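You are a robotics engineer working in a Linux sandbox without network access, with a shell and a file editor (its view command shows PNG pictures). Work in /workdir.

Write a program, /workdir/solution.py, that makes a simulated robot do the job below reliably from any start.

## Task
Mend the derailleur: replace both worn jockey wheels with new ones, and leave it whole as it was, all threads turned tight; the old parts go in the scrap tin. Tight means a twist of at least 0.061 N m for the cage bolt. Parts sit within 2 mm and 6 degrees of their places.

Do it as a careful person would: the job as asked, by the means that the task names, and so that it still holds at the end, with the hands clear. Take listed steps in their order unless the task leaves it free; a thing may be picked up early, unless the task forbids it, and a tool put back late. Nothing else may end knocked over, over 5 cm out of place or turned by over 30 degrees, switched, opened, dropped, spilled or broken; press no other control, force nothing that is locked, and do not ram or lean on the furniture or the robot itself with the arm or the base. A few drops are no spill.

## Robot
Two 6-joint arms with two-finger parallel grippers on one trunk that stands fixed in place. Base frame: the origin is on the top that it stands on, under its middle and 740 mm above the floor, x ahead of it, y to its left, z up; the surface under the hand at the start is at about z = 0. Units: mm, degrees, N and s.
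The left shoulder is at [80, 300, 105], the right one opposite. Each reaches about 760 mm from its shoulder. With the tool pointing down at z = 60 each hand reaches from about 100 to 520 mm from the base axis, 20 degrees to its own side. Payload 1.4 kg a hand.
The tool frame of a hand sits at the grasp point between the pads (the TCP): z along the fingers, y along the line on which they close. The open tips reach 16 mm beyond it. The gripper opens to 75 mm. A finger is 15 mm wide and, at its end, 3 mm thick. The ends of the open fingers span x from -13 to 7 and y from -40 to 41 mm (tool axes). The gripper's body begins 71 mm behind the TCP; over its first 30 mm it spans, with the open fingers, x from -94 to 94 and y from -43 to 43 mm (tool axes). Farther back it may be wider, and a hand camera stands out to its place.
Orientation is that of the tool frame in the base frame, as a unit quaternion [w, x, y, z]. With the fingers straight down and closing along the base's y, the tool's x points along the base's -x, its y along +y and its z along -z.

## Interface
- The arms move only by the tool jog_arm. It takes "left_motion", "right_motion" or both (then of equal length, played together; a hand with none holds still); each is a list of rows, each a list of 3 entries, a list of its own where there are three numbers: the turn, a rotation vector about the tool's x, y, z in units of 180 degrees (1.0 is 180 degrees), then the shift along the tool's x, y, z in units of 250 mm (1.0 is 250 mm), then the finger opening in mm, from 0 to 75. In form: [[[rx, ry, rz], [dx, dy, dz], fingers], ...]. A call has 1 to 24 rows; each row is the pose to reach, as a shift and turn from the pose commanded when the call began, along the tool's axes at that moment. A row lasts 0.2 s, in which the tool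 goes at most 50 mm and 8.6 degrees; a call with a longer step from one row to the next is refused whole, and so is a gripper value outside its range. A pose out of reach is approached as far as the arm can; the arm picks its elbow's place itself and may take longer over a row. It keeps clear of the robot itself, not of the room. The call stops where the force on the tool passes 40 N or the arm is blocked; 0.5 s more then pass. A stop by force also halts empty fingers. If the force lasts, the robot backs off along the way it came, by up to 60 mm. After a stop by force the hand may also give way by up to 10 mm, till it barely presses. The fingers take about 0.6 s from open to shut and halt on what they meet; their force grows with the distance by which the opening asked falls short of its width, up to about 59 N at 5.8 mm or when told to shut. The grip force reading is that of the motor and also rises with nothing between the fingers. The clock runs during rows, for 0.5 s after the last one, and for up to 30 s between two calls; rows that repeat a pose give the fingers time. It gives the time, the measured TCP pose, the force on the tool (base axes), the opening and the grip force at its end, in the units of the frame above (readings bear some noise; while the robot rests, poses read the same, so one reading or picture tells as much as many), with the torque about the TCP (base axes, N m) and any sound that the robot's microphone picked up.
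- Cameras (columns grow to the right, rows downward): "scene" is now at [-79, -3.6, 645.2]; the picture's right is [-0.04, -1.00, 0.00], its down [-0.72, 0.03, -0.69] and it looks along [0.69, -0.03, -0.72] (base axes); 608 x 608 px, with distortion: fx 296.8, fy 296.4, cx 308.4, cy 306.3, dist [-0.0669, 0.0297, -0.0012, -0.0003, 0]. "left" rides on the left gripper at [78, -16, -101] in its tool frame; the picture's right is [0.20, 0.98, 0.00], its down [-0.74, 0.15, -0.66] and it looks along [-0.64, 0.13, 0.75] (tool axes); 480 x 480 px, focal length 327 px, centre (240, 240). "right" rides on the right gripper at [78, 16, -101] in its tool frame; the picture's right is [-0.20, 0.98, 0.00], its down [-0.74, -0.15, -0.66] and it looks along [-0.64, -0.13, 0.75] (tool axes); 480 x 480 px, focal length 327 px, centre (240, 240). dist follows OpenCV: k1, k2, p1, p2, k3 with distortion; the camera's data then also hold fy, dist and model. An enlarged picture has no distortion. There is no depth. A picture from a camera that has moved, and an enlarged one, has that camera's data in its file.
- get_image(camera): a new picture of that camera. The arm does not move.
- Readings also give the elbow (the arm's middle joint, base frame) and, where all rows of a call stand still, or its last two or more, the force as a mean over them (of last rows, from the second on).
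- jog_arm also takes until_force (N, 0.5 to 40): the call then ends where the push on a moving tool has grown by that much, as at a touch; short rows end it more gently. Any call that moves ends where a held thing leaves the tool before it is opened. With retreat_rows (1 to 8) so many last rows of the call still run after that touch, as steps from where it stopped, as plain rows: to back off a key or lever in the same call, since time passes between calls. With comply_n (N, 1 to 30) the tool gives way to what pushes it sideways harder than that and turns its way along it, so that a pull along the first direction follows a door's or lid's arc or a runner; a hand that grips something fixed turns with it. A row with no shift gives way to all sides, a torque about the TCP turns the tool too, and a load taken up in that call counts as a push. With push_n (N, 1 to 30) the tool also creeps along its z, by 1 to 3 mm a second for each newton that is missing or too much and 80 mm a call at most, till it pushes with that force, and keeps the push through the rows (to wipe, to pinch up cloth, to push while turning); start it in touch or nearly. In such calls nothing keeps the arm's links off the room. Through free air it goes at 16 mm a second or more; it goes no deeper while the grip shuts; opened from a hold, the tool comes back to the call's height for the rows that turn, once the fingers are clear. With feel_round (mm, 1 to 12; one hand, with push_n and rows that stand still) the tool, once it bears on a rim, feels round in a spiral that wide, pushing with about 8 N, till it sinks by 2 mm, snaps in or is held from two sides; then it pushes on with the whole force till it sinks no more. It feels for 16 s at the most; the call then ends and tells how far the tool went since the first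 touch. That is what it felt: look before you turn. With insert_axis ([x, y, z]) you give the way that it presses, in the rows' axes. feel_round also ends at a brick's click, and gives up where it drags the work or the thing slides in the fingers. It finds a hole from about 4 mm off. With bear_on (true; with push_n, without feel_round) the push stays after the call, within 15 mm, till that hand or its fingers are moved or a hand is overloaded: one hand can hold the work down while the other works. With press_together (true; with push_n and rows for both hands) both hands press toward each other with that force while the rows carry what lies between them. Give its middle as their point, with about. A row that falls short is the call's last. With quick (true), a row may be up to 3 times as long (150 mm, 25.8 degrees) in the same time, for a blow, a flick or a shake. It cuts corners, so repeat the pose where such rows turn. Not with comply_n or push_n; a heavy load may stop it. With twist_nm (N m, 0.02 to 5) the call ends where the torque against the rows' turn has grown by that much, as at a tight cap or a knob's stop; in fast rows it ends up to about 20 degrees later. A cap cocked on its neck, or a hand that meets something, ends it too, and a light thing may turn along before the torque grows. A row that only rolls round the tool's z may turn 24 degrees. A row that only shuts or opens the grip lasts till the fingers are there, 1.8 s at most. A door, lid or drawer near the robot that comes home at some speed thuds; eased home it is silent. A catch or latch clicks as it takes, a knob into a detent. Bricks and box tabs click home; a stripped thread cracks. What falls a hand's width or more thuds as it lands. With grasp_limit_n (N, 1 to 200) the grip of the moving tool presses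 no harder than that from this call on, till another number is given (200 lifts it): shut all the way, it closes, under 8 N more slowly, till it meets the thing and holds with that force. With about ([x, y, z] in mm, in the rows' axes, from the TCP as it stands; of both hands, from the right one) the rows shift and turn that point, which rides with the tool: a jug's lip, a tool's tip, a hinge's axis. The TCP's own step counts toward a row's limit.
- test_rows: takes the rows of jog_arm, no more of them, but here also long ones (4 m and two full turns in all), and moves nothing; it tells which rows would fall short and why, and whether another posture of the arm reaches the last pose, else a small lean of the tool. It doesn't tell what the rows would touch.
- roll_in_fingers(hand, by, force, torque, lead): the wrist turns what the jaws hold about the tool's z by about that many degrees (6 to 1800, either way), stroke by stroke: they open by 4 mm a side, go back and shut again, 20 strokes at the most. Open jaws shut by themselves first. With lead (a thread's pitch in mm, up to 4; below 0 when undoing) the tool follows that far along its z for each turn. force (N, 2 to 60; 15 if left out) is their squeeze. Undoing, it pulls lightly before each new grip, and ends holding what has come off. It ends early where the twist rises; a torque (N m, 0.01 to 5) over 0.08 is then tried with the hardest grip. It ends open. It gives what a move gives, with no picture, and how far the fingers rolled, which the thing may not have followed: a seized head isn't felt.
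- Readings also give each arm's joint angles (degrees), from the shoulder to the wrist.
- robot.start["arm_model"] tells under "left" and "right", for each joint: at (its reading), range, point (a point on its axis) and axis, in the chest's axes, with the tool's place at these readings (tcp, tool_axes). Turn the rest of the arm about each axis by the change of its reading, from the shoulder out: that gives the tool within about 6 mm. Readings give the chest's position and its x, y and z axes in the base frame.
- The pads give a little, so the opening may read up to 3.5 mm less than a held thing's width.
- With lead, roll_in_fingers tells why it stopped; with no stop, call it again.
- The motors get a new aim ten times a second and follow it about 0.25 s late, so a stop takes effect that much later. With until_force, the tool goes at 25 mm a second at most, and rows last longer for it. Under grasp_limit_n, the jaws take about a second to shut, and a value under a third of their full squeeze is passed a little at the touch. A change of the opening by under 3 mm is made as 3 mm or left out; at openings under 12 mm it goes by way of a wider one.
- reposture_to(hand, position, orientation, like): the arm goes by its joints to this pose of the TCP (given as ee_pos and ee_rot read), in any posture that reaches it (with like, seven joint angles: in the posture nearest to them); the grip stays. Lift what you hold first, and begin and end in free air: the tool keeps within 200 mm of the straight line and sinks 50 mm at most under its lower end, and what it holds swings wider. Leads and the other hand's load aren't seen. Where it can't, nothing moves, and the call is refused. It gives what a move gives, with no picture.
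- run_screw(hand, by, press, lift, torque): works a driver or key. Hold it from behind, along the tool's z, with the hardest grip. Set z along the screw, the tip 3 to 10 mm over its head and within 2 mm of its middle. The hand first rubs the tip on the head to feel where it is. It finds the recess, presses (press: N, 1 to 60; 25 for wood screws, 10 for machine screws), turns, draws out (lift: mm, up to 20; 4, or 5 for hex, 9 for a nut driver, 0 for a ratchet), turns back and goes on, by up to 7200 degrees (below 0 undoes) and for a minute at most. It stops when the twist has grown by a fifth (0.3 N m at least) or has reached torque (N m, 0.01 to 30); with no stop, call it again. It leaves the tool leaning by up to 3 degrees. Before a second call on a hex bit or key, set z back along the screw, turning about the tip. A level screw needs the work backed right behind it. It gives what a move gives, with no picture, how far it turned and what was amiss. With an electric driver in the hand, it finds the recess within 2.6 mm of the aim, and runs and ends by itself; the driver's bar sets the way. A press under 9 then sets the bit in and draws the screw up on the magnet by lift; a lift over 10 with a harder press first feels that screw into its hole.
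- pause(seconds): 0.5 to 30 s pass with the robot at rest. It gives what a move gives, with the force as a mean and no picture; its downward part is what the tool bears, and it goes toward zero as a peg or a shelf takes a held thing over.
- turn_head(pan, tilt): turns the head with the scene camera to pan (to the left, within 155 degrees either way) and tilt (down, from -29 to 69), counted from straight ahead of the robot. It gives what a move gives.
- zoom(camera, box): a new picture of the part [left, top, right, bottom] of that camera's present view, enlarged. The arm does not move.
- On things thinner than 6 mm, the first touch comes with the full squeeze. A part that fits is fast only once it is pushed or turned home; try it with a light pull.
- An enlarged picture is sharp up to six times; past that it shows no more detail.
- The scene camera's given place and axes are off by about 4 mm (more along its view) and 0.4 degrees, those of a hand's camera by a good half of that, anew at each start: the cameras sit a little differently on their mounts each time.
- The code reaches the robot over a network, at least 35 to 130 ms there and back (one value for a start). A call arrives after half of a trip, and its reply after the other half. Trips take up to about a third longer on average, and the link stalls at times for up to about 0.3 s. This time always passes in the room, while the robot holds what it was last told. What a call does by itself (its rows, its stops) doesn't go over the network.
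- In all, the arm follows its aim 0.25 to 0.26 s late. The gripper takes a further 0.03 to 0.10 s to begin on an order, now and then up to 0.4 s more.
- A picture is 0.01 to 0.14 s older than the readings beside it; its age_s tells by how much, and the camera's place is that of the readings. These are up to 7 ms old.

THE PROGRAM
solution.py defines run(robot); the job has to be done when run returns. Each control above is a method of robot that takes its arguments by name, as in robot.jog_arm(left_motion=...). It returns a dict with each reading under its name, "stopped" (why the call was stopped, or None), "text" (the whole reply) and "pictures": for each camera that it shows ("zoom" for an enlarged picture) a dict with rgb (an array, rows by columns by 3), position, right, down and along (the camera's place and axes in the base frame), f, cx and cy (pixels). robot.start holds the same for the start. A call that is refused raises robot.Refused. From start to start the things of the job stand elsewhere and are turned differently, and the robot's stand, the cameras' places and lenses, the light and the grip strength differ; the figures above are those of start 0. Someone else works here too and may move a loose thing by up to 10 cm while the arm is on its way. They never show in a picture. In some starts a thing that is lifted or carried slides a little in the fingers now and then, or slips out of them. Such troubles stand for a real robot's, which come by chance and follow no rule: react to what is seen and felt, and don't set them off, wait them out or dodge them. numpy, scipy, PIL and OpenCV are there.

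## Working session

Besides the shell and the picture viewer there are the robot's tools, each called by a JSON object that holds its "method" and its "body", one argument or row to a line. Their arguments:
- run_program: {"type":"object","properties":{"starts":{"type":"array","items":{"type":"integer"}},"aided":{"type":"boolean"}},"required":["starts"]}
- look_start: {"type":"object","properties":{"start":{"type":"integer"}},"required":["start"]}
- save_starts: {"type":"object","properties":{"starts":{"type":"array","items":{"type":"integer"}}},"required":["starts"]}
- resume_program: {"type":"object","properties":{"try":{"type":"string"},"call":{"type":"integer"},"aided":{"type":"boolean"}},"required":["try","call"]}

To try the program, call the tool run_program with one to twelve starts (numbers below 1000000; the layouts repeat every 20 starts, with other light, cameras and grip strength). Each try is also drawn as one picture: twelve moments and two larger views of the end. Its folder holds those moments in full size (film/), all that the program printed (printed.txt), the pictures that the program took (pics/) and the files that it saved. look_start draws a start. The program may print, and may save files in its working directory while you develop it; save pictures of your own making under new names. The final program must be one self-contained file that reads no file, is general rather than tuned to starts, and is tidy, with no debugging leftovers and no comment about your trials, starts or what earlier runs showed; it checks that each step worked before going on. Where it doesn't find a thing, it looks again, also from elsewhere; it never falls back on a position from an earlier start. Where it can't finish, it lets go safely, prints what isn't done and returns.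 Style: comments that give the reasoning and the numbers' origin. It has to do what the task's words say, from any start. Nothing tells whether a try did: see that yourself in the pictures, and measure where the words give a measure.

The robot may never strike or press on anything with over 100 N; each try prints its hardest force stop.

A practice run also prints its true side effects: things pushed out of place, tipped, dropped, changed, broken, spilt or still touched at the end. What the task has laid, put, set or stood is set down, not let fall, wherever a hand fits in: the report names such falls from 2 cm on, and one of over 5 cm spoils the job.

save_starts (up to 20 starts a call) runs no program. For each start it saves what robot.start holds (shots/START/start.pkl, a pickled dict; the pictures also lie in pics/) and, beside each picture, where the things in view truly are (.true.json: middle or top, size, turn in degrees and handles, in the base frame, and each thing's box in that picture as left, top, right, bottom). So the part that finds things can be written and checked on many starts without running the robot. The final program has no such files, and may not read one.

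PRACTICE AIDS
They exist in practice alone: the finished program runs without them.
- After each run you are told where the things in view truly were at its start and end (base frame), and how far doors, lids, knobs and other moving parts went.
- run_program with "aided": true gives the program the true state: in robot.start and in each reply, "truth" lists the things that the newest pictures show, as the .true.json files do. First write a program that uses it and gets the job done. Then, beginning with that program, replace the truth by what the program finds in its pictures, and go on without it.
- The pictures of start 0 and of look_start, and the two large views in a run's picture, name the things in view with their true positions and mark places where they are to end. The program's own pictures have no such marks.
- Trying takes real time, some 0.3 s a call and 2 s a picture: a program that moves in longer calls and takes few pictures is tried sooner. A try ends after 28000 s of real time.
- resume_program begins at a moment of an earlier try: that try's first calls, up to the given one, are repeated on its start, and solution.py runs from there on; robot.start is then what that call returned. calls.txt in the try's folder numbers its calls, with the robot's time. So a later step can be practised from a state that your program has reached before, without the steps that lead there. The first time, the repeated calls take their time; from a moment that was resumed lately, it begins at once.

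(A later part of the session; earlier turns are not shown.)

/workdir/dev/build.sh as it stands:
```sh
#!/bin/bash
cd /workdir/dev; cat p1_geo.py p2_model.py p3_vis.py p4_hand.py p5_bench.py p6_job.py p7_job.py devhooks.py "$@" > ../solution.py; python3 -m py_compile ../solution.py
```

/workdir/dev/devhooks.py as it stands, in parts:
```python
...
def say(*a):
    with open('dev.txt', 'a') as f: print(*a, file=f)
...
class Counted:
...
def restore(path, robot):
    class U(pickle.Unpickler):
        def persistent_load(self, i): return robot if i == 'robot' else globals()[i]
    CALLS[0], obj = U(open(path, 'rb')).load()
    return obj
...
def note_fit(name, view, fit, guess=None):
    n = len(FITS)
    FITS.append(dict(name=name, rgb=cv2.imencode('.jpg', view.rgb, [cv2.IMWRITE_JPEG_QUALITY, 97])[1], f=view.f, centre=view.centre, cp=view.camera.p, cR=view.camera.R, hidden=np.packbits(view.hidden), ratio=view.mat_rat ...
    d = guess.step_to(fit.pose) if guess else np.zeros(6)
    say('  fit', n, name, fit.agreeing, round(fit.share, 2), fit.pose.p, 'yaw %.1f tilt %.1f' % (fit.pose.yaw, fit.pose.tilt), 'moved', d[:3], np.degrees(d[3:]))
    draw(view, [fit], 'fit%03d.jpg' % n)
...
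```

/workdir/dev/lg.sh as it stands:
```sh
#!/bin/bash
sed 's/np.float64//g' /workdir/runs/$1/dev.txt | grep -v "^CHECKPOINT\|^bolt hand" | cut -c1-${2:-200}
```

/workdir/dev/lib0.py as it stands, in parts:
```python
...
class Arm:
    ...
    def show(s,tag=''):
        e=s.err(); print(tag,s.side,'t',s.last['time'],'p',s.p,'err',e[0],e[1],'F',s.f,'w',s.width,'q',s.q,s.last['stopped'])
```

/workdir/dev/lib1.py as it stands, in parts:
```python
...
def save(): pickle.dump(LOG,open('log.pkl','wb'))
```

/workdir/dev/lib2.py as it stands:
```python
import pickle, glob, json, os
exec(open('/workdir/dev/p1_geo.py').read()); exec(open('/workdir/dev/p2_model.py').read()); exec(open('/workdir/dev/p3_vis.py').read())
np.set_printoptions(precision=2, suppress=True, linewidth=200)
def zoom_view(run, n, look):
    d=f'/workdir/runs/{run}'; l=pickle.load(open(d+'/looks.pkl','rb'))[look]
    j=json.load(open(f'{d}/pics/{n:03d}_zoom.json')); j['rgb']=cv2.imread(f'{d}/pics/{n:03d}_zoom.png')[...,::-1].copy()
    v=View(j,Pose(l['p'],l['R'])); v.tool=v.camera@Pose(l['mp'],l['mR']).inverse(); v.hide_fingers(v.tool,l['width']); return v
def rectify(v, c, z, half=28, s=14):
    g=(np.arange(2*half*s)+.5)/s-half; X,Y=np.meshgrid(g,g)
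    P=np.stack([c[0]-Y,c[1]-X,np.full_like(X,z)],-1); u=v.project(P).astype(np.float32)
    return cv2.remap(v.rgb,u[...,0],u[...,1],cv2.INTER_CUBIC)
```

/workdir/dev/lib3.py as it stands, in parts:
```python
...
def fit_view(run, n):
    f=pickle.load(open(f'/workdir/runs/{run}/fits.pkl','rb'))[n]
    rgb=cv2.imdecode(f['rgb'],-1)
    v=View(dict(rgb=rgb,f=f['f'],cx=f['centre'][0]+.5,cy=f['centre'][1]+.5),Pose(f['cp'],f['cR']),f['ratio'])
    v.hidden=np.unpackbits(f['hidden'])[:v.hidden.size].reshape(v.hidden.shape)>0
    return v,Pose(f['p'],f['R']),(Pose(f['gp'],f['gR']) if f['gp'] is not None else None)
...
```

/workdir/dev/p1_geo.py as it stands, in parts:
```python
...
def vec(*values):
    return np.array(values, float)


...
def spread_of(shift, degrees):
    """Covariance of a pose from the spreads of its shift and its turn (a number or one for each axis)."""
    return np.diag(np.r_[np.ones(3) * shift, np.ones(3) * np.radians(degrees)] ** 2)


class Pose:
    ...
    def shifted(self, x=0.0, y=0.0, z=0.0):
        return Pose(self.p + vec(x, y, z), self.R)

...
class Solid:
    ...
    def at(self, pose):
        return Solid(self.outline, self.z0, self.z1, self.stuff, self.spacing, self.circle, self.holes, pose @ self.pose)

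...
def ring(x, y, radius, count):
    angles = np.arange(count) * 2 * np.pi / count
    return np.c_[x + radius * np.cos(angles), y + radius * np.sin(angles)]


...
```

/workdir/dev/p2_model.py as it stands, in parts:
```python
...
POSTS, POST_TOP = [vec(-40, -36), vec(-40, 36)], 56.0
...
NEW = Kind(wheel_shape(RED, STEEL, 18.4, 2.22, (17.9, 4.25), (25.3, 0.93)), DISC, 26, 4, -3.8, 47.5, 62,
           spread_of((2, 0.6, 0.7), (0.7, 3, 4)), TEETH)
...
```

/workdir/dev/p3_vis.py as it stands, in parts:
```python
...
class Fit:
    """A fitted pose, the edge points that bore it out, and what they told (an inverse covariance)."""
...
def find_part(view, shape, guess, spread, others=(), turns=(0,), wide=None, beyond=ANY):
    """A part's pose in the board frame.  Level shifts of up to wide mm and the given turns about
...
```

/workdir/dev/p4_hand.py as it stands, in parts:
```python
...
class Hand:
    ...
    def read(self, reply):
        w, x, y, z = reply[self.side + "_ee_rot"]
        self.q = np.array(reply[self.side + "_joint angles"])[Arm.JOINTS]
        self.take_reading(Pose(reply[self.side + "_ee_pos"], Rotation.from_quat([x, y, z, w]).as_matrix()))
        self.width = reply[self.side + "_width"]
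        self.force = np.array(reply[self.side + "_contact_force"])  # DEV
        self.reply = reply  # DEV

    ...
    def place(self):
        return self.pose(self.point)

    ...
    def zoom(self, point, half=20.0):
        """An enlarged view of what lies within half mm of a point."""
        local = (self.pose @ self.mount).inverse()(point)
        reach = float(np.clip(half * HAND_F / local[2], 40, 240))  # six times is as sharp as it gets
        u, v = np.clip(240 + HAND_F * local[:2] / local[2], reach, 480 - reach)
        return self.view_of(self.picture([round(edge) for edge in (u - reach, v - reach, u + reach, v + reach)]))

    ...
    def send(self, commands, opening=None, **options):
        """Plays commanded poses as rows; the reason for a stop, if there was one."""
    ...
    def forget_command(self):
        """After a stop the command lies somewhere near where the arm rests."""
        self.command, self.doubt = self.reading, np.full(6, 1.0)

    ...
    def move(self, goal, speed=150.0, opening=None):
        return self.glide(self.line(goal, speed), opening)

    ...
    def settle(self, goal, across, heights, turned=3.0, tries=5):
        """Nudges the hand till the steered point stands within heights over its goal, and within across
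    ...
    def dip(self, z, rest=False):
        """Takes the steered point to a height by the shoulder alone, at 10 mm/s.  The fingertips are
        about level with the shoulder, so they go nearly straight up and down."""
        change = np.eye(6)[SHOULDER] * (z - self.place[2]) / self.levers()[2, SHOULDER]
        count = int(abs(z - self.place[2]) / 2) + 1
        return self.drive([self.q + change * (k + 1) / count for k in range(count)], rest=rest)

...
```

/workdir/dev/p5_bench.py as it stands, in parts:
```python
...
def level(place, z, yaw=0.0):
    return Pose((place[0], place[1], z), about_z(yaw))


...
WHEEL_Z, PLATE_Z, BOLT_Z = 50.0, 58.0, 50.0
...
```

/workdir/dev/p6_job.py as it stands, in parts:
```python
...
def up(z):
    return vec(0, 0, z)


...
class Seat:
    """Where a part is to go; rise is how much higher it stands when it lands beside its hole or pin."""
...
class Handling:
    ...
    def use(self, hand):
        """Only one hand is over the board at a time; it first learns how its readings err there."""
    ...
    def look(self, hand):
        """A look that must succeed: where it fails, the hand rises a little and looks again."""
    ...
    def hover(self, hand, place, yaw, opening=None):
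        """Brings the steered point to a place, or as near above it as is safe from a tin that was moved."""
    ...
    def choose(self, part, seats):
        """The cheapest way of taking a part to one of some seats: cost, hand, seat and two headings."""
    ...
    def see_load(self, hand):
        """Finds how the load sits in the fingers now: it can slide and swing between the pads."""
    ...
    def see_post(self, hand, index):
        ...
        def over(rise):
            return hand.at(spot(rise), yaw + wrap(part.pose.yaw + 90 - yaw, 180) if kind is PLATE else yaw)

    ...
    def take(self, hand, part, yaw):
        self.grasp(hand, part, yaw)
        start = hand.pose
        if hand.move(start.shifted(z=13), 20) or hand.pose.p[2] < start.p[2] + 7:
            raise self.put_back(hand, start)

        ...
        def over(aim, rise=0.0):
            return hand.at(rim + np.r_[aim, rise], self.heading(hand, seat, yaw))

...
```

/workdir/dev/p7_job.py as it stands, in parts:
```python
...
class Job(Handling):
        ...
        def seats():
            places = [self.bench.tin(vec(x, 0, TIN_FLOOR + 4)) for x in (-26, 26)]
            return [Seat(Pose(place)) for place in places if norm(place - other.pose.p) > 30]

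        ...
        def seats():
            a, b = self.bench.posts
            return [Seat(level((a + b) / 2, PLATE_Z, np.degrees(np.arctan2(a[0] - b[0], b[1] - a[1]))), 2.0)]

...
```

View /workdir/pics/m.png

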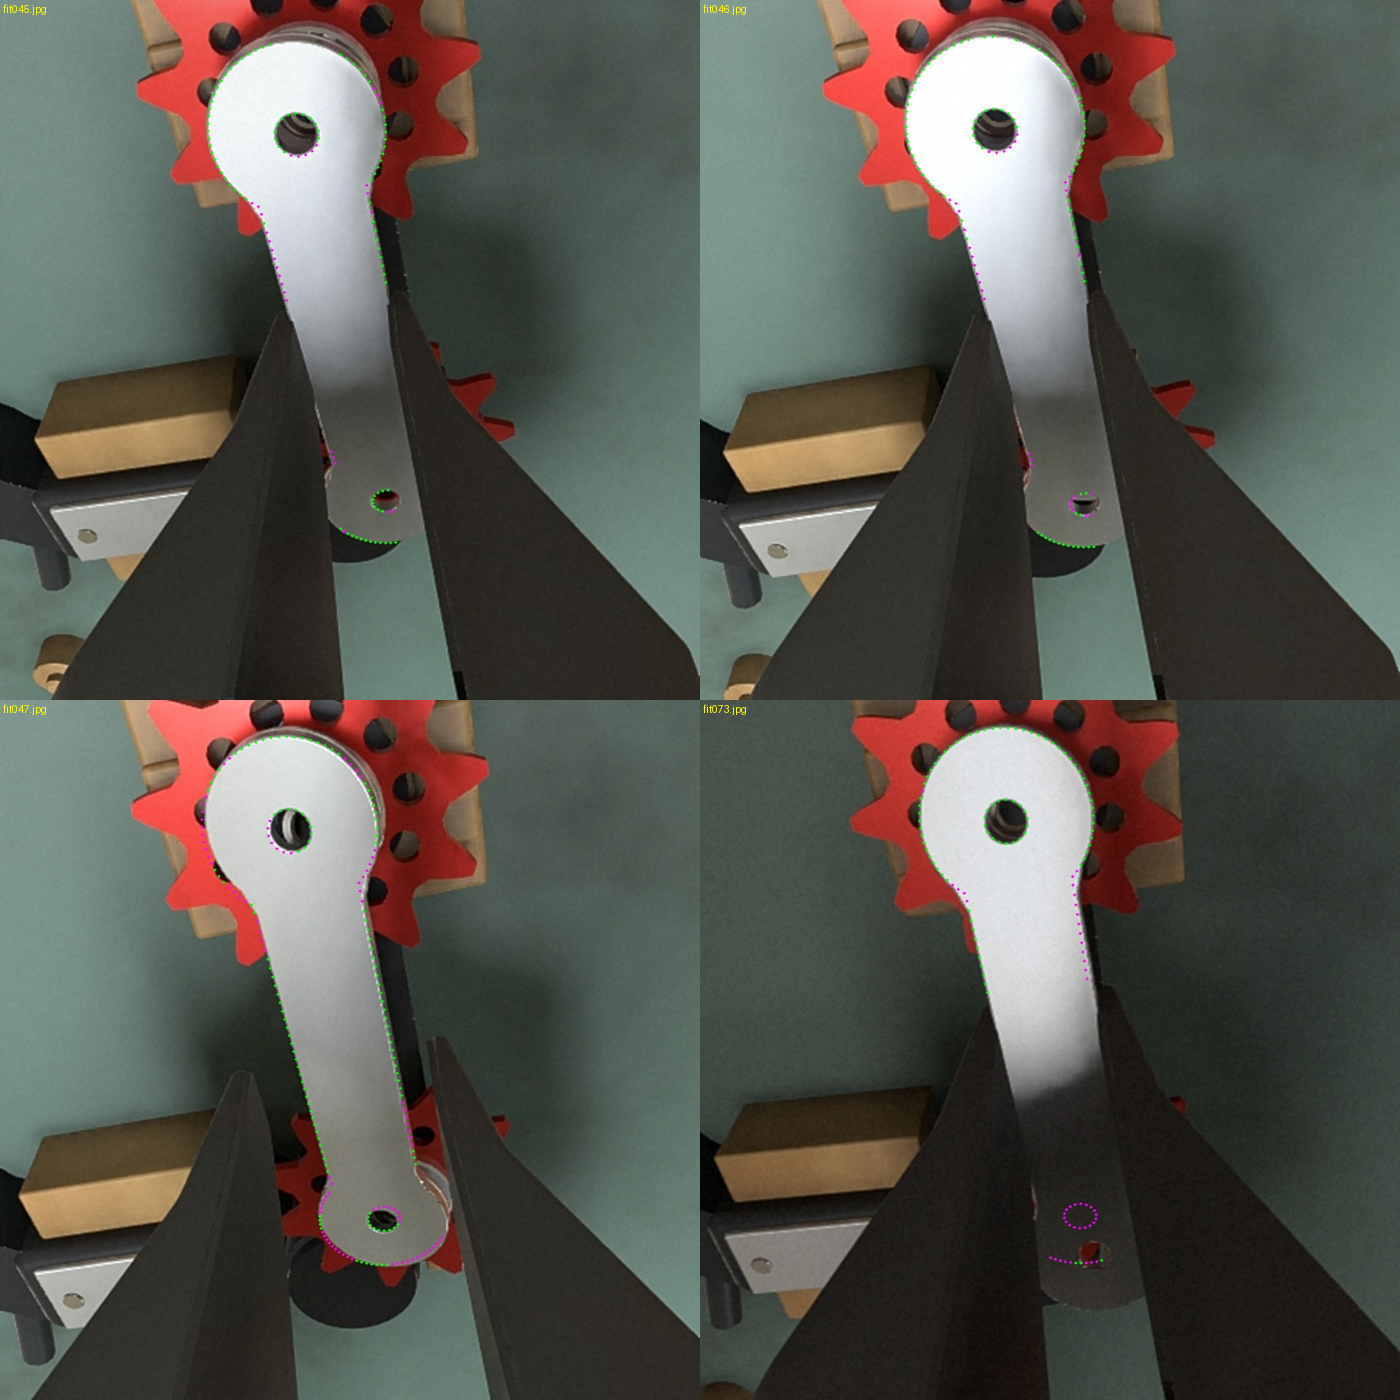

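```bash
cd /workdir; cat > dev/t40.py <<'E'
exec(open('/workdir/dev/lib3.py').read())
run='033_start42'; ims=[]
post=vec(-40.32,-34.86)
for n in (32,33,34,35,36,37):
    v,pose,_=fit_view(run,n)
    im=rectify(v,post,56,half=8,s=25)
    im=np.clip((im/255.)**0.6*255,0,255).astype(np.uint8)
    for r in (2.35,4.2): cv2.circle(im,(200,200),int(r*25),(0,255,0),1)
    ims.append(im); print(n,pose.p,v.camera.p)
cv2.imwrite('/workdir/pics/m.png',np.vstack([np.hstack(ims[:3]),np.hstack(ims[3:])])[...,::-1])
E
python3 dev/t40.py; for s in 47 52 53 58 49; do dev/lg.sh 033_start$s | grep "hop cage plate\|home cage plate"; echo; done
```

```text
32 [-40.21 -32.27  64.6 ] [  6.41  33.73 177.9 ]
33 [-39.85 -32.19  65.34] [  6.85  34.02 178.36]
34 [-39.57 -33.29  67.  ] [  2.17  26.81 185.26]
35 [-40.64 -34.2   66.79] [  1.32  23.76 186.02]
36 [-39.96 -32.45  63.07] [  1.53  24.82 182.81]
37 [-38.89 -32.6   64.45] [  2.34  23.18 184.87]
   hop cage plate (3.5, 0) [ 2.37 -0.05 -1.02] F -2 t 989
   hop cage plate [0. 0.] [ 0.79 -1.2  -0.35] F 2 t 1005
   hop cage plate [0. 0.] [ 0.39  0.34 -2.25] F 0 t 1012
  home cage plate [ 0.04 -0.18  0.86]

   hop cage plate (3.5, 0) [ 3.86 -0.25 -1.09] F 1 t 861
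   hop cage plate [0. 0.] [ 0.39  0.01 -2.21] F 1 t 872
  home cage plate [-0.24 -0.01  0.42]

   hop cage plate (3.5, 0) [ 3.92  0.89 -0.36] F 2 t 714
   hop cage plate [0. 0.] [-0.11 -0.15 -1.8 ] F 2 t 724
  home cage plate [-0.09 -0.44  1.  ]

   hop cage plate (3.5, 0) [ 4.12  0.04 -0.41] F 1 t 780
   hop cage plate [0. 0.] [ 0.38  0.88 -2.2 ] F 2 t 789
  home cage plate [-0.14  0.13  0.69]

   hop cage plate (3.5, 0) [ 3.99 -0.26 -0.59] F 3 t 788
   hop cage plate [0. 0.] [ 0.37 -0.28 -0.17] F 2 t 797
   hop cage plate [0. 0.] [ 0.25 -0.58 -0.47] F 4 t 804
   hop cage plate [0. 0.] [-0.14  0.32 -0.36] F 2 t 812
   hop cage plate (3.5, 0) [ 2.96  0.51 -1.25] F 4 t 823
   hop cage plate [0.7 0. ] [ 1.26  0.41 -1.41] F -1 t 834
  home cage plate [ 0.41 -0.19  0.92]
```

View /workdir/pics/m.png

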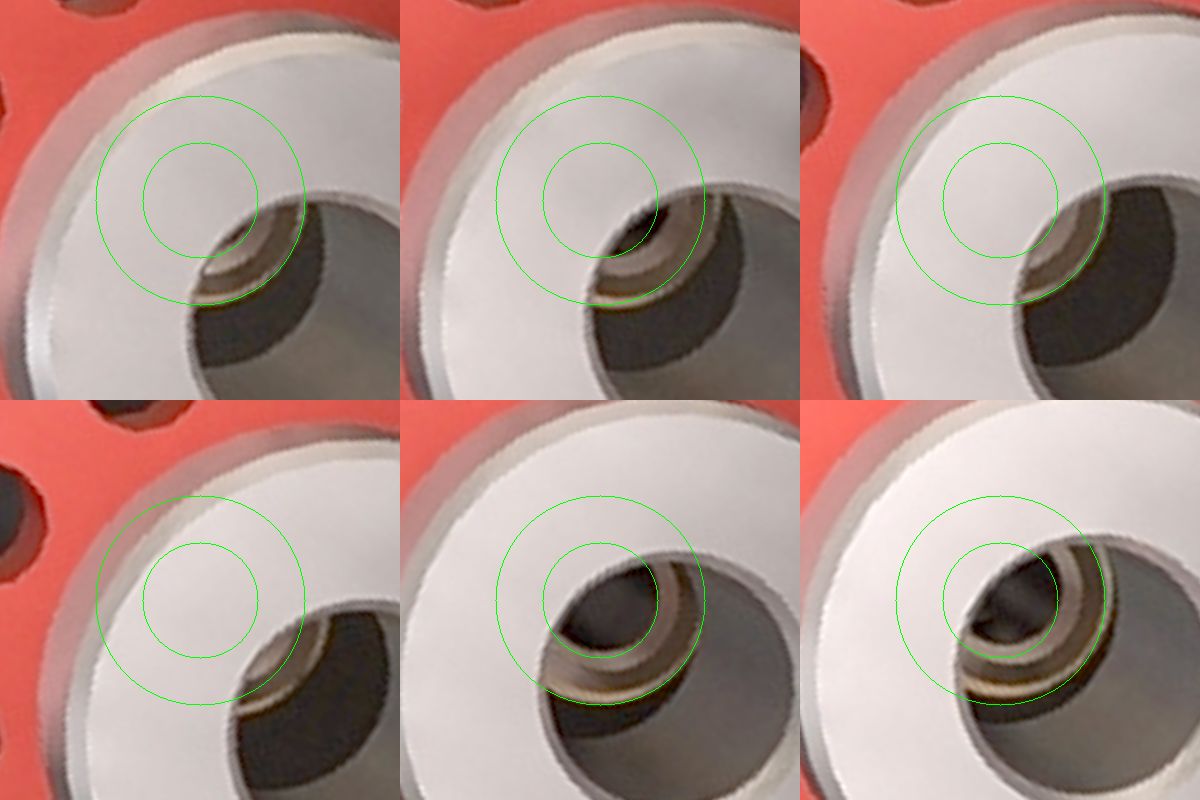

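```bash
cd /workdir; sed -n '/^def run/,$p' runs/024_start0/solution.py | head -70; cat runs/024_start0/dev.txt 2>/dev/null | cut -c1-330 | head -50; head -c 3000 runs/024_start0/printed.txt
```

```text
def run(robot):
    global robot_
    robot_ = robot = Counted(robot)
    try:
        job = restore('/workdir/runs/023_start0/ck_plated.pkl', robot); B = job.bench
        for h in B.hands: h.doubt = np.full(6, .1 ** 2)
        hand, low, high, yaw = job.bolt_hand(0); bolt = B.bolts[0]
        job.take(hand, bolt, yaw)
        seat = Seat(level(B.posts[0], BOLT_Z + LEAD * THREAD), 3.1)
        hand.travel(hand.at(seat.pose.p + up(12), high))
        trials(job, hand, seat, high, 10, 4.5, 1.8, 9, 'bolt')
        truth(robot, 'bolt', 'plate', 'derail', cam=hand.side)
        hand.load = None
        out = strokes(job, hand, 0, (high, low), 3, THREAD, True); truth(robot, 'bolt', 'plate', cam=hand.side)
        out = strokes(job, hand, 0, (high, low), 8, out); truth(robot, 'bolt', 'plate', cam=hand.side)
        out = strokes(job, hand, 0, (high, low), 6, out); truth(robot, 'bolt', 'plate', 'derail', cam=hand.side)
        job.let_go(hand); hand.zoom(vec(*B.posts[0], 60), 15)
    finally: save()
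bolt hand [('right', array([ -3.86, -47.72, 132.28,  33.31])), ('left', array([  90.38, -166.02, -136.02,  -91.37]))]
holds right cage bolt [-0.54  0.   24.74] r t 1100.0 tip [ -95.32 -128.67   28.74] yaw 33.5 tilt 0.1 w 6.2 grip 47.4 F [-1.3  0.2  1. ] T [-0.01, -0.01, 0.01]  
  fit 0 held right cage bolt 20 0.8 [-39.82 -38.85  67.14] yaw -0.8 tilt 1.4 moved [0.06 0.1  0.13] [ 0.7   0.68 -0.  ]
bolt A aim [-1.3  -0.09] 8s (-1.5 1.1 s-1.5 F1) (-0.2 0.2 s2.8 F4) home (-0.4 1.3 s2.4 F2) (-0.1 0.5 s2.2 F2) sag [ 0.01  0.2  -0.38 -0.01  0.15 -0.03]
  fit 1 held right cage bolt 24 0.86 [-40.42 -37.37  65.36] yaw -0.5 tilt 0.7 moved [ 0.14 -0.57 -0.37] [ 0.   -0.03  0.  ]
bolt B aim [ 1.24 -0.4 ] 21s (1.0 -1.1 s-1.7 F-0) (1.7 -0.5 s-0.9 F-0) (2.5 -0.6 s0.1 F10) the right tool went since the first touch: [0.7, -0.1, 0.0] home (1.8 0.5 s0.1 F11) (1.9 0.5 s-0.4 F11) sag [-0.04  0.2  -0.5   0.08  0.27  0.  ]
  fit 2 held right cage bolt 23 0.85 [-37.52 -36.44  58.64] yaw -0.2 tilt 3.0 moved [-0.04  0.11 -0.07] [ 1.74  1.59 -0.01]
bolt A aim [0.8  1.02] 21s (1.7 0.9 s-0.7 F4) (0.9 1.2 s-0.5 F9) (1.1 1.8 s-0.4 F6) (1.6 1.2 s-0.4 F6) (1.5 1.3 s-0.3 F5) (2.0 0.8 s-0.5 F6) (0.9 1.5 s-0.4 F6) home (0.4 1.6 s-0.7 F8) (1.6 0.5 s-0.8 F8) sag [ 0.54 -0.46 -1.65  1.85  0.73  1.03]
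  fit 3 held right cage bolt 24 0.89 [-40.61 -36.45  59.86] yaw -0.5 tilt 0.5 moved [0.05 0.02 0.05] [ 0.03 -0.03  0.  ]
bolt B aim [ 1.23 -0.42] 26s (2.0 2.6 s-0.9 F3) (1.7 2.4 s-0.8 F4) (3.3 1.2 s0.0 F9) the right tool went since the first touch: [0.5, 0.2, 0.0] home (3.4 1.3 s0.2 F11) (3.3 1.4 s-0.6 F11) sag [ 0.54 -0.46 -1.84  2.17  0.78  1.03]
  fit 4 held right cage bolt 22 0.88 [-36.38 -35.41  59.02] yaw -0.7 tilt 1.3 moved [0.01 0.11 0.05] [0.58 0.5  0.  ]
bolt A aim [-0.49  1.2 ] 18s (0.4 1.6 s-0.9 F1) (-0.1 2.3 s-0.8 F8) (0.6 2.0 s-0.5 F5) (0.6 1.9 s-0.4 F3) (0.4 2.4 s-0.5 F5) (-0.6 0.9 s2.2 F4) home (-0.9 1.0 s1.8 F7) (0.6 -0.7 s1.9 F7) sag [ 1.42 -1.11 -2.89  4.16  1.5   1.46]
  fit 5 held right cage bolt 24 0.89 [-39.75 -36.17  58.53] yaw -0.6 tilt 1.0 moved [-0.42  0.1  -0.37] [0.54 0.37 0.  ]
bolt B aim [-1.15  0.6 ] 26s (0.1 0.7 s0.9 F2) (-0.1 -0.8 s2.7 F2) (1.3 -1.2 s3.8 F9) the right tool went since the first touch: [0.1, 0.0, -0.3] home (0.3 -0.0 s4.0 F9) (-0.3 -0.0 s3.1 F9) sag [ 1.49 -1.11 -3.33  4.6   1.54  1.35]
  fit 6 held right cage bolt 24 0.92 [-40.01 -37.36  55.36] yaw -0.5 tilt 1.6 moved [-0.11  0.14 -0.06] [ 0.39  0.32 -0.  ]
bolt A aim [ 0.61 -1.15] 9s (-0.4 -0.2 s1.6 F-0) (-1.3 0.5 s2.5 F3) home (-0.1 -0.6 s2.8 F2) (0.0 -0.7 s2.4 F2) sag [ 2.29 -1.63 -5.12  6.76  3.54  1.84]
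  fit 7 held right cage bolt 23 0.88 [-39.49 -36.3   58.57] yaw -0.3 tilt 0.6 moved [-0.04  0.05 -0.01] [-0.01 -0.02  0.  ]
bolt B aim [-1.09  0.7 ] 25s (0.0 0.9 s0.2 F-2) (0.4 0.5 s1.2 F1) (1.5 -1.0 s3.8 F10) the right tool went since the first touch: [0.2, 0.0, -0.2] home (0.2 0.4 s3.8 F9) (-0.3 -0.1 s3.1 F9) sag [ 2.35 -1.63 -5.56  7.19  3.63  2.04]
  fit 8 held right cage bolt 23 0.88 [-39.79 -37.51  55.48] yaw -0.7 tilt 1.5 moved [ 0.02 -0.06 -0.07] [-0.13 -0.14  0.  ]
bolt A aim [-1.24 -0.4 ] 9s (-0.7 -0.1 s2.8 F2) (-1.6 1.0 s2.9 F6) home (-1.0 0.4 s2.6 F4) (-0.1 -0.4 s2.7 F4) sag [ 2.35 -2.45 -7.27  9.45  4.05  2.69]
  fit 9 held right cage bolt 22 0.88 [-39.52 -36.05  58.41] yaw -1.1 tilt 1.7 moved [0.02 0.02 0.04] [-0.1  -0.07 -0.  ]
bolt B aim [1.28 0.22] 25s (0.7 1.0 s0.2 F-0) (0.5 -0.1 s2.8 F-0) (1.4 -0.3 s4.0 F9) the right tool went since the first touch: [0.2, 0.0, -0.2] home (0.5 1.2 s3.9 F9) (0.8 -0.7 s3.3 F9) sag [ 3.33 -2.5  -7.54  9.71  4.92  2.7 ]
   truth silver cage plate [296.0, -56.0, 56.0] -89.0 0
   truth cage bolt [240.0, -156.0, 26.0] -169.0 0
   truth cage bolt [296.0, -92.0, 62.0] -78.0 0
   truth derailleur job board [336.0, -55.0, 25.0] -90.0 0
   truth long-cage derailleur [349.0, -31.0, 32.0] -89.0 0
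   truth derailleur leaflet [594.0, -30.0, 133.0] -91.0 0
stroke 2020 from [-38.66 -37.36  65.12] lag 3.60 r t 1351.5 tip [-39.92 -35.19  65.16] yaw -47.0 tilt 3.4 w 6.2 grip 48.1 F [0.5 0.4 9.8] T [-0.17, 0.15, 0.09]  
  look 22 right t 1354.3 fit 238 0.9 tip [-23.17 -18.05  60.41] surprise [1.22 1.18 0.06] yaw 131.5 tilt 5.1 chi 24
stroke 1840 from [-26.76 -24.81  59.81] lag 3.12 r t 1364.9 tip [-47.16 -46.18  59.16] yaw -48.1 tilt 2.6 w 0.0 grip 45.1 F [1.9 1.4 2.8] T [-0.05, 0.02, 0.06]  
stroke 1660 from [-38.28 -53.74  61.42] lag 3.60 r t 1378.2 tip [-50.15 -50.    57.89] yaw -48.2 tilt 3.6 w 0.0 grip 25.9 F [3.3 2.2 0.9] T [-0.03, -0.01, 0.02]  
   truth silver cage plate [300.0, -56.0, 57.0] -97.0 3
   truth cage bolt [240.0, -156.0, 26.0] -169.0 0
   truth cage bolt [295.0, -92.0, 61.0] 29.0 0
stroke 1480 from [-40.3  -54.08  62.83] lag 3.38 r t 1391.8 tip [-52.98 -47.71  58.47] yaw -47.8 tilt 3.4 w 0.0 grip 28.6 F [3.9 3.9 2.3] T [-0.04, 0.02, 0.03]  
stroke 1300 from [-38.98 -52.95  62.5 ] lag 3.40 r t 1405.3 tip [-54.42 -46.4   57.92] yaw -47.3 tilt 3.4 w 0.0 grip 24.6 F [1.8 0.9 0.9] T [-0.02, -0.02, 0.01]  
stroke 1120 from [-38.85 -54.03  61.3 ] lag 3.41 r t 1418.5 tip [-54.38 -44.87  56.67] yaw -47.4 tilt 3.6 w 0.0 grip 26.6 F [2.9 3.3 1.2] T [-0.01, 0.05, 0.03]  
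stroke 940 from [-38.41 -50.72  62.83] lag 3.34 r t 1431.8 tip [-54.73 -45.01  57.83] yaw -47.1 tilt 3.5 w 0.0 grip 22.2 F [2.1 2.3 0.6] T [-0.06, 0.01, 0.05]  
stroke 760 from [-39.16 -50.94  62.46] lag 3.10 r t 1445.0 tip [-55.1  -43.97  56.58] yaw -47.4 tilt 3.8 w 0.0 grip 24.7 F [ 1.7  2.3 -0.6] T [0.04, 0.07, -0.01]  
stroke 580 from [-56.12 -51.16  59.  ] lag 2.96 r t 1458.3 tip [-55.54 -37.68  59.01] yaw -46.9 tilt 3.1 w 0.0 grip 34.1 F [2.8 2.3 0.3] T [-0.01, 0.02, 0.01]  
stroke 400 from [-56.98 -50.84  56.71] lag 3.24 r t 1471.5 tip [-54.2  -36.83  59.45] yaw -46.6 tilt 2.9 w 0.0 grip 37.6 F [1.8 2.3 1.1] T [0.0, 0.07, 0.0]  
stroke 220 from [-38.3  -49.56  62.67] lag 3.25 r t 1485.1 tip [-52.91 -38.66  59.39] yaw -46.9 tilt 2.5 w 0.0 grip 29.1 F [2.7 1.8 1.2] T [0.0, 0.01, 0.02]  
   truth silver cage plate [261.0, -79.0, 49.0] -18.0 16
   truth cage bolt [240.0, -155.0, 26.0] -169.0 0
   truth cage bolt [294.0, -90.0, 61.0] -100.0 0
stroke 40 from [-44.98 -38.04  58.84] lag 3.07 r t 1498.8 tip [-41.79 -34.55  58.84] yaw -47.0 tilt 0.5 w 7.0 grip 47.3 F [5.2 3.4 1.8] T [-0.17, 0.07, 0.05]  
stroke -140 from [-45.82 -37.34  58.63] lag 2.99 r t 1512.3 tip [-40.09 -36.44  58.52] yaw -47.2 tilt 0.4 w 7.0 grip 47.7 F [4.8 1.1 0.9] T [-0.09, 0.1, 0.08]  
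stroke -320 from [-45.44 -38.38  59.28] lag 3.05 r t 1525.7 tip [-40.54 -36.29  58.86] yaw -47.1 tilt 0.1 w 7.0 grip 47.2 F [3.  1.2 2.3] T [-0.12, -0.07, 0.05]  
stroke -500 from [-45.18 -38.59  58.26] lag 3.08 r t 1539.4 tip [-40.68 -35.23  58.59] yaw -47.1 tilt 0.3 w 6.6 grip 50.3 F [3.9 1.8 1.2] T [-0.07, 0.08, 0.08]  
```

```bash
cd /workdir/dev; cat > e21.py <<'E'
def run(robot):
    robot = Counted(robot)
    try:
        job = restore('/workdir/runs/033_start42/ck_8.pkl', robot); B = job.bench
        part = B.new[0]; seats = lambda: [Seat(level(B.posts[0], WHEEL_Z), 10)]
        cost, hand, seat, yaw, yaw_there = job.choose(part, seats())
        job.use(hand); job.hover(hand, vec(*seat.pose.p[:2], POST_TOP + 14), yaw_there, NEW.opening); job.see_post(hand, 0)
        seat = seats()[0]; job.take(hand, part, yaw)
        job.hover(hand, seat.pose.p + up(16), yaw_there); job.see_load(hand)
        rim = seat.pose.p + up(10); over = lambda aim, rise=0.0: hand.at(rim + np.r_[aim, rise], yaw_there)
        def snap(tag):
            view = hand.zoom(hand.place + up(2), 34); tool = hand.pose; axes = block_diag(tool.R, tool.R)
            fit = find_part(view, NEW.shape, tool @ hand.grip, axes @ spread_of((2, 0.6, 1.5), (3, 8, 4)) @ axes.T)
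            note_fit(tag, view, fit, tool @ hand.grip)
            view = hand.zoom(hand.place + up(4), 9); note_fit('bore', view, Fit(fit.pose))
        aims = [(0, 0), (3.5, 0), (0, 3.5), (-3.5, 0), (0, -3.5), (0, 0), (-1, -1), (1, -1), (-1, 1), (1, 1), (0, 0), (-2, 0), (0, -2), (0, 0)]
        for aim in aims:
            hand.move(over((0, 0), 2.5), 25); hand.settle(over((0, 0)), 1.0, (1, 4), 0.6); hand.look()
            hand.settle(over(aim), 0.5, (1, 4), 3, 3); before = hand.place - rim
            snap('before')
            hand.dip(rim[2] - 6.4)
            say('hop', aim, 'from', before, 'to', hand.place - rim, 'F', hand.force)
            snap('landed')
            if rim[2] - hand.place[2] < 3.3:
                hand.dip(hand.place[2] - 10); say('   deeper', hand.place - rim, 'F', hand.force); snap('deeper')
            hand.dip(rim[2] + 2.5, rest=True)
            hand.move(over((0, 0), 6), 40); hand.look(); job.see_load(hand)
        for aim in ring(0, 0, 1.8, 5):
            hand.move(over((0, 0), 2.5), 25); hand.settle(over((0, 0)), 1.0, (1, 4), 0.6); hand.look()
            hand.settle(over(aim), 0.5, (1, 4), 3, 3); hand.dip(rim[2] - 3)
            say('feel', aim, hand.place - rim)
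            hand.send([hand.command] * 4, push_n=8, feel_round=5); hand.forget_command(); show(hand, 'felt %s' % (hand.place - rim)); snap('felt')
            hand.move(hand.pose.shifted(z=rim[2] + 6 - hand.place[2]), 20); hand.move(over((0, 0), 6), 40); hand.look(); job.see_load(hand)
    finally: save()
E
./build.sh e21.py
```

```text
(no output)
```

{"method": "resume_program", "body": {
  "try": "033_start42",
  "call": 327,
  "aided": true
}}

```text
start 42: the program ran to its end; ended at 1048 s after 357 calls; force stops 0; side effects: jockey new is still touched; picture: runs/034_start42/film.png
truly, at the start (base frame, mm): red jockey wheel middle [265.0, 140.0, 25.0], turned -90.0 degrees; red jockey wheel middle [265.0, 225.0, 25.0], turned -90.0 degrees; silver cage plate middle [295.0, -5.0, 56.0], turned -90.0 degrees; worn jockey wheel middle [295.0, 31.0, 50.0], turned -90.0 degrees; worn jockey wheel middle [295.0, -41.0, 50.0], turned -90.0 degrees; scrap tin top [380.0, -220.0, 13.0], turned -90.0 degrees; scrap tin middle [380.0, -220.0, 22.0], turned -90.0 degrees; yellow hex driver middle [420.0, -115.0, 71.0], turned -90.0 degrees; long-cage derailleur middle [349.0, 20.0, 32.0], turned -90.0 degrees; derailleur job board middle [335.0, -5.0, 25.0], turned -90.0 degrees; derailleur leaflet middle [602.0, -10.0, 133.0], turned -93.0 degrees
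truly, at the end (base frame, mm): red jockey wheel middle [295.0, -42.0, 57.0], turned 175.0 degrees; silver cage plate middle [251.0, -219.0, 22.0], turned -91.0 degrees; cage bolt middle [240.0, -106.0, 26.0], turned -103.0 degrees; cage bolt middle [241.0, -134.0, 26.0], turned -78.0 degrees; worn jockey wheel middle [355.0, -218.0, 17.0], turned -132.0 degrees; scrap tin top [381.0, -220.0, 13.0], turned -90.0 degrees; derailleur job board middle [336.0, -5.0, 25.0], turned -90.0 degrees; long-cage derailleur middle [350.0, 20.0, 32.0], turned -90.0 degrees; scrap tin middle [381.0, -220.0, 22.0], turned -90.0 degrees; derailleur leaflet middle [602.0, -10.0, 133.0], turned -93.0 degrees
```

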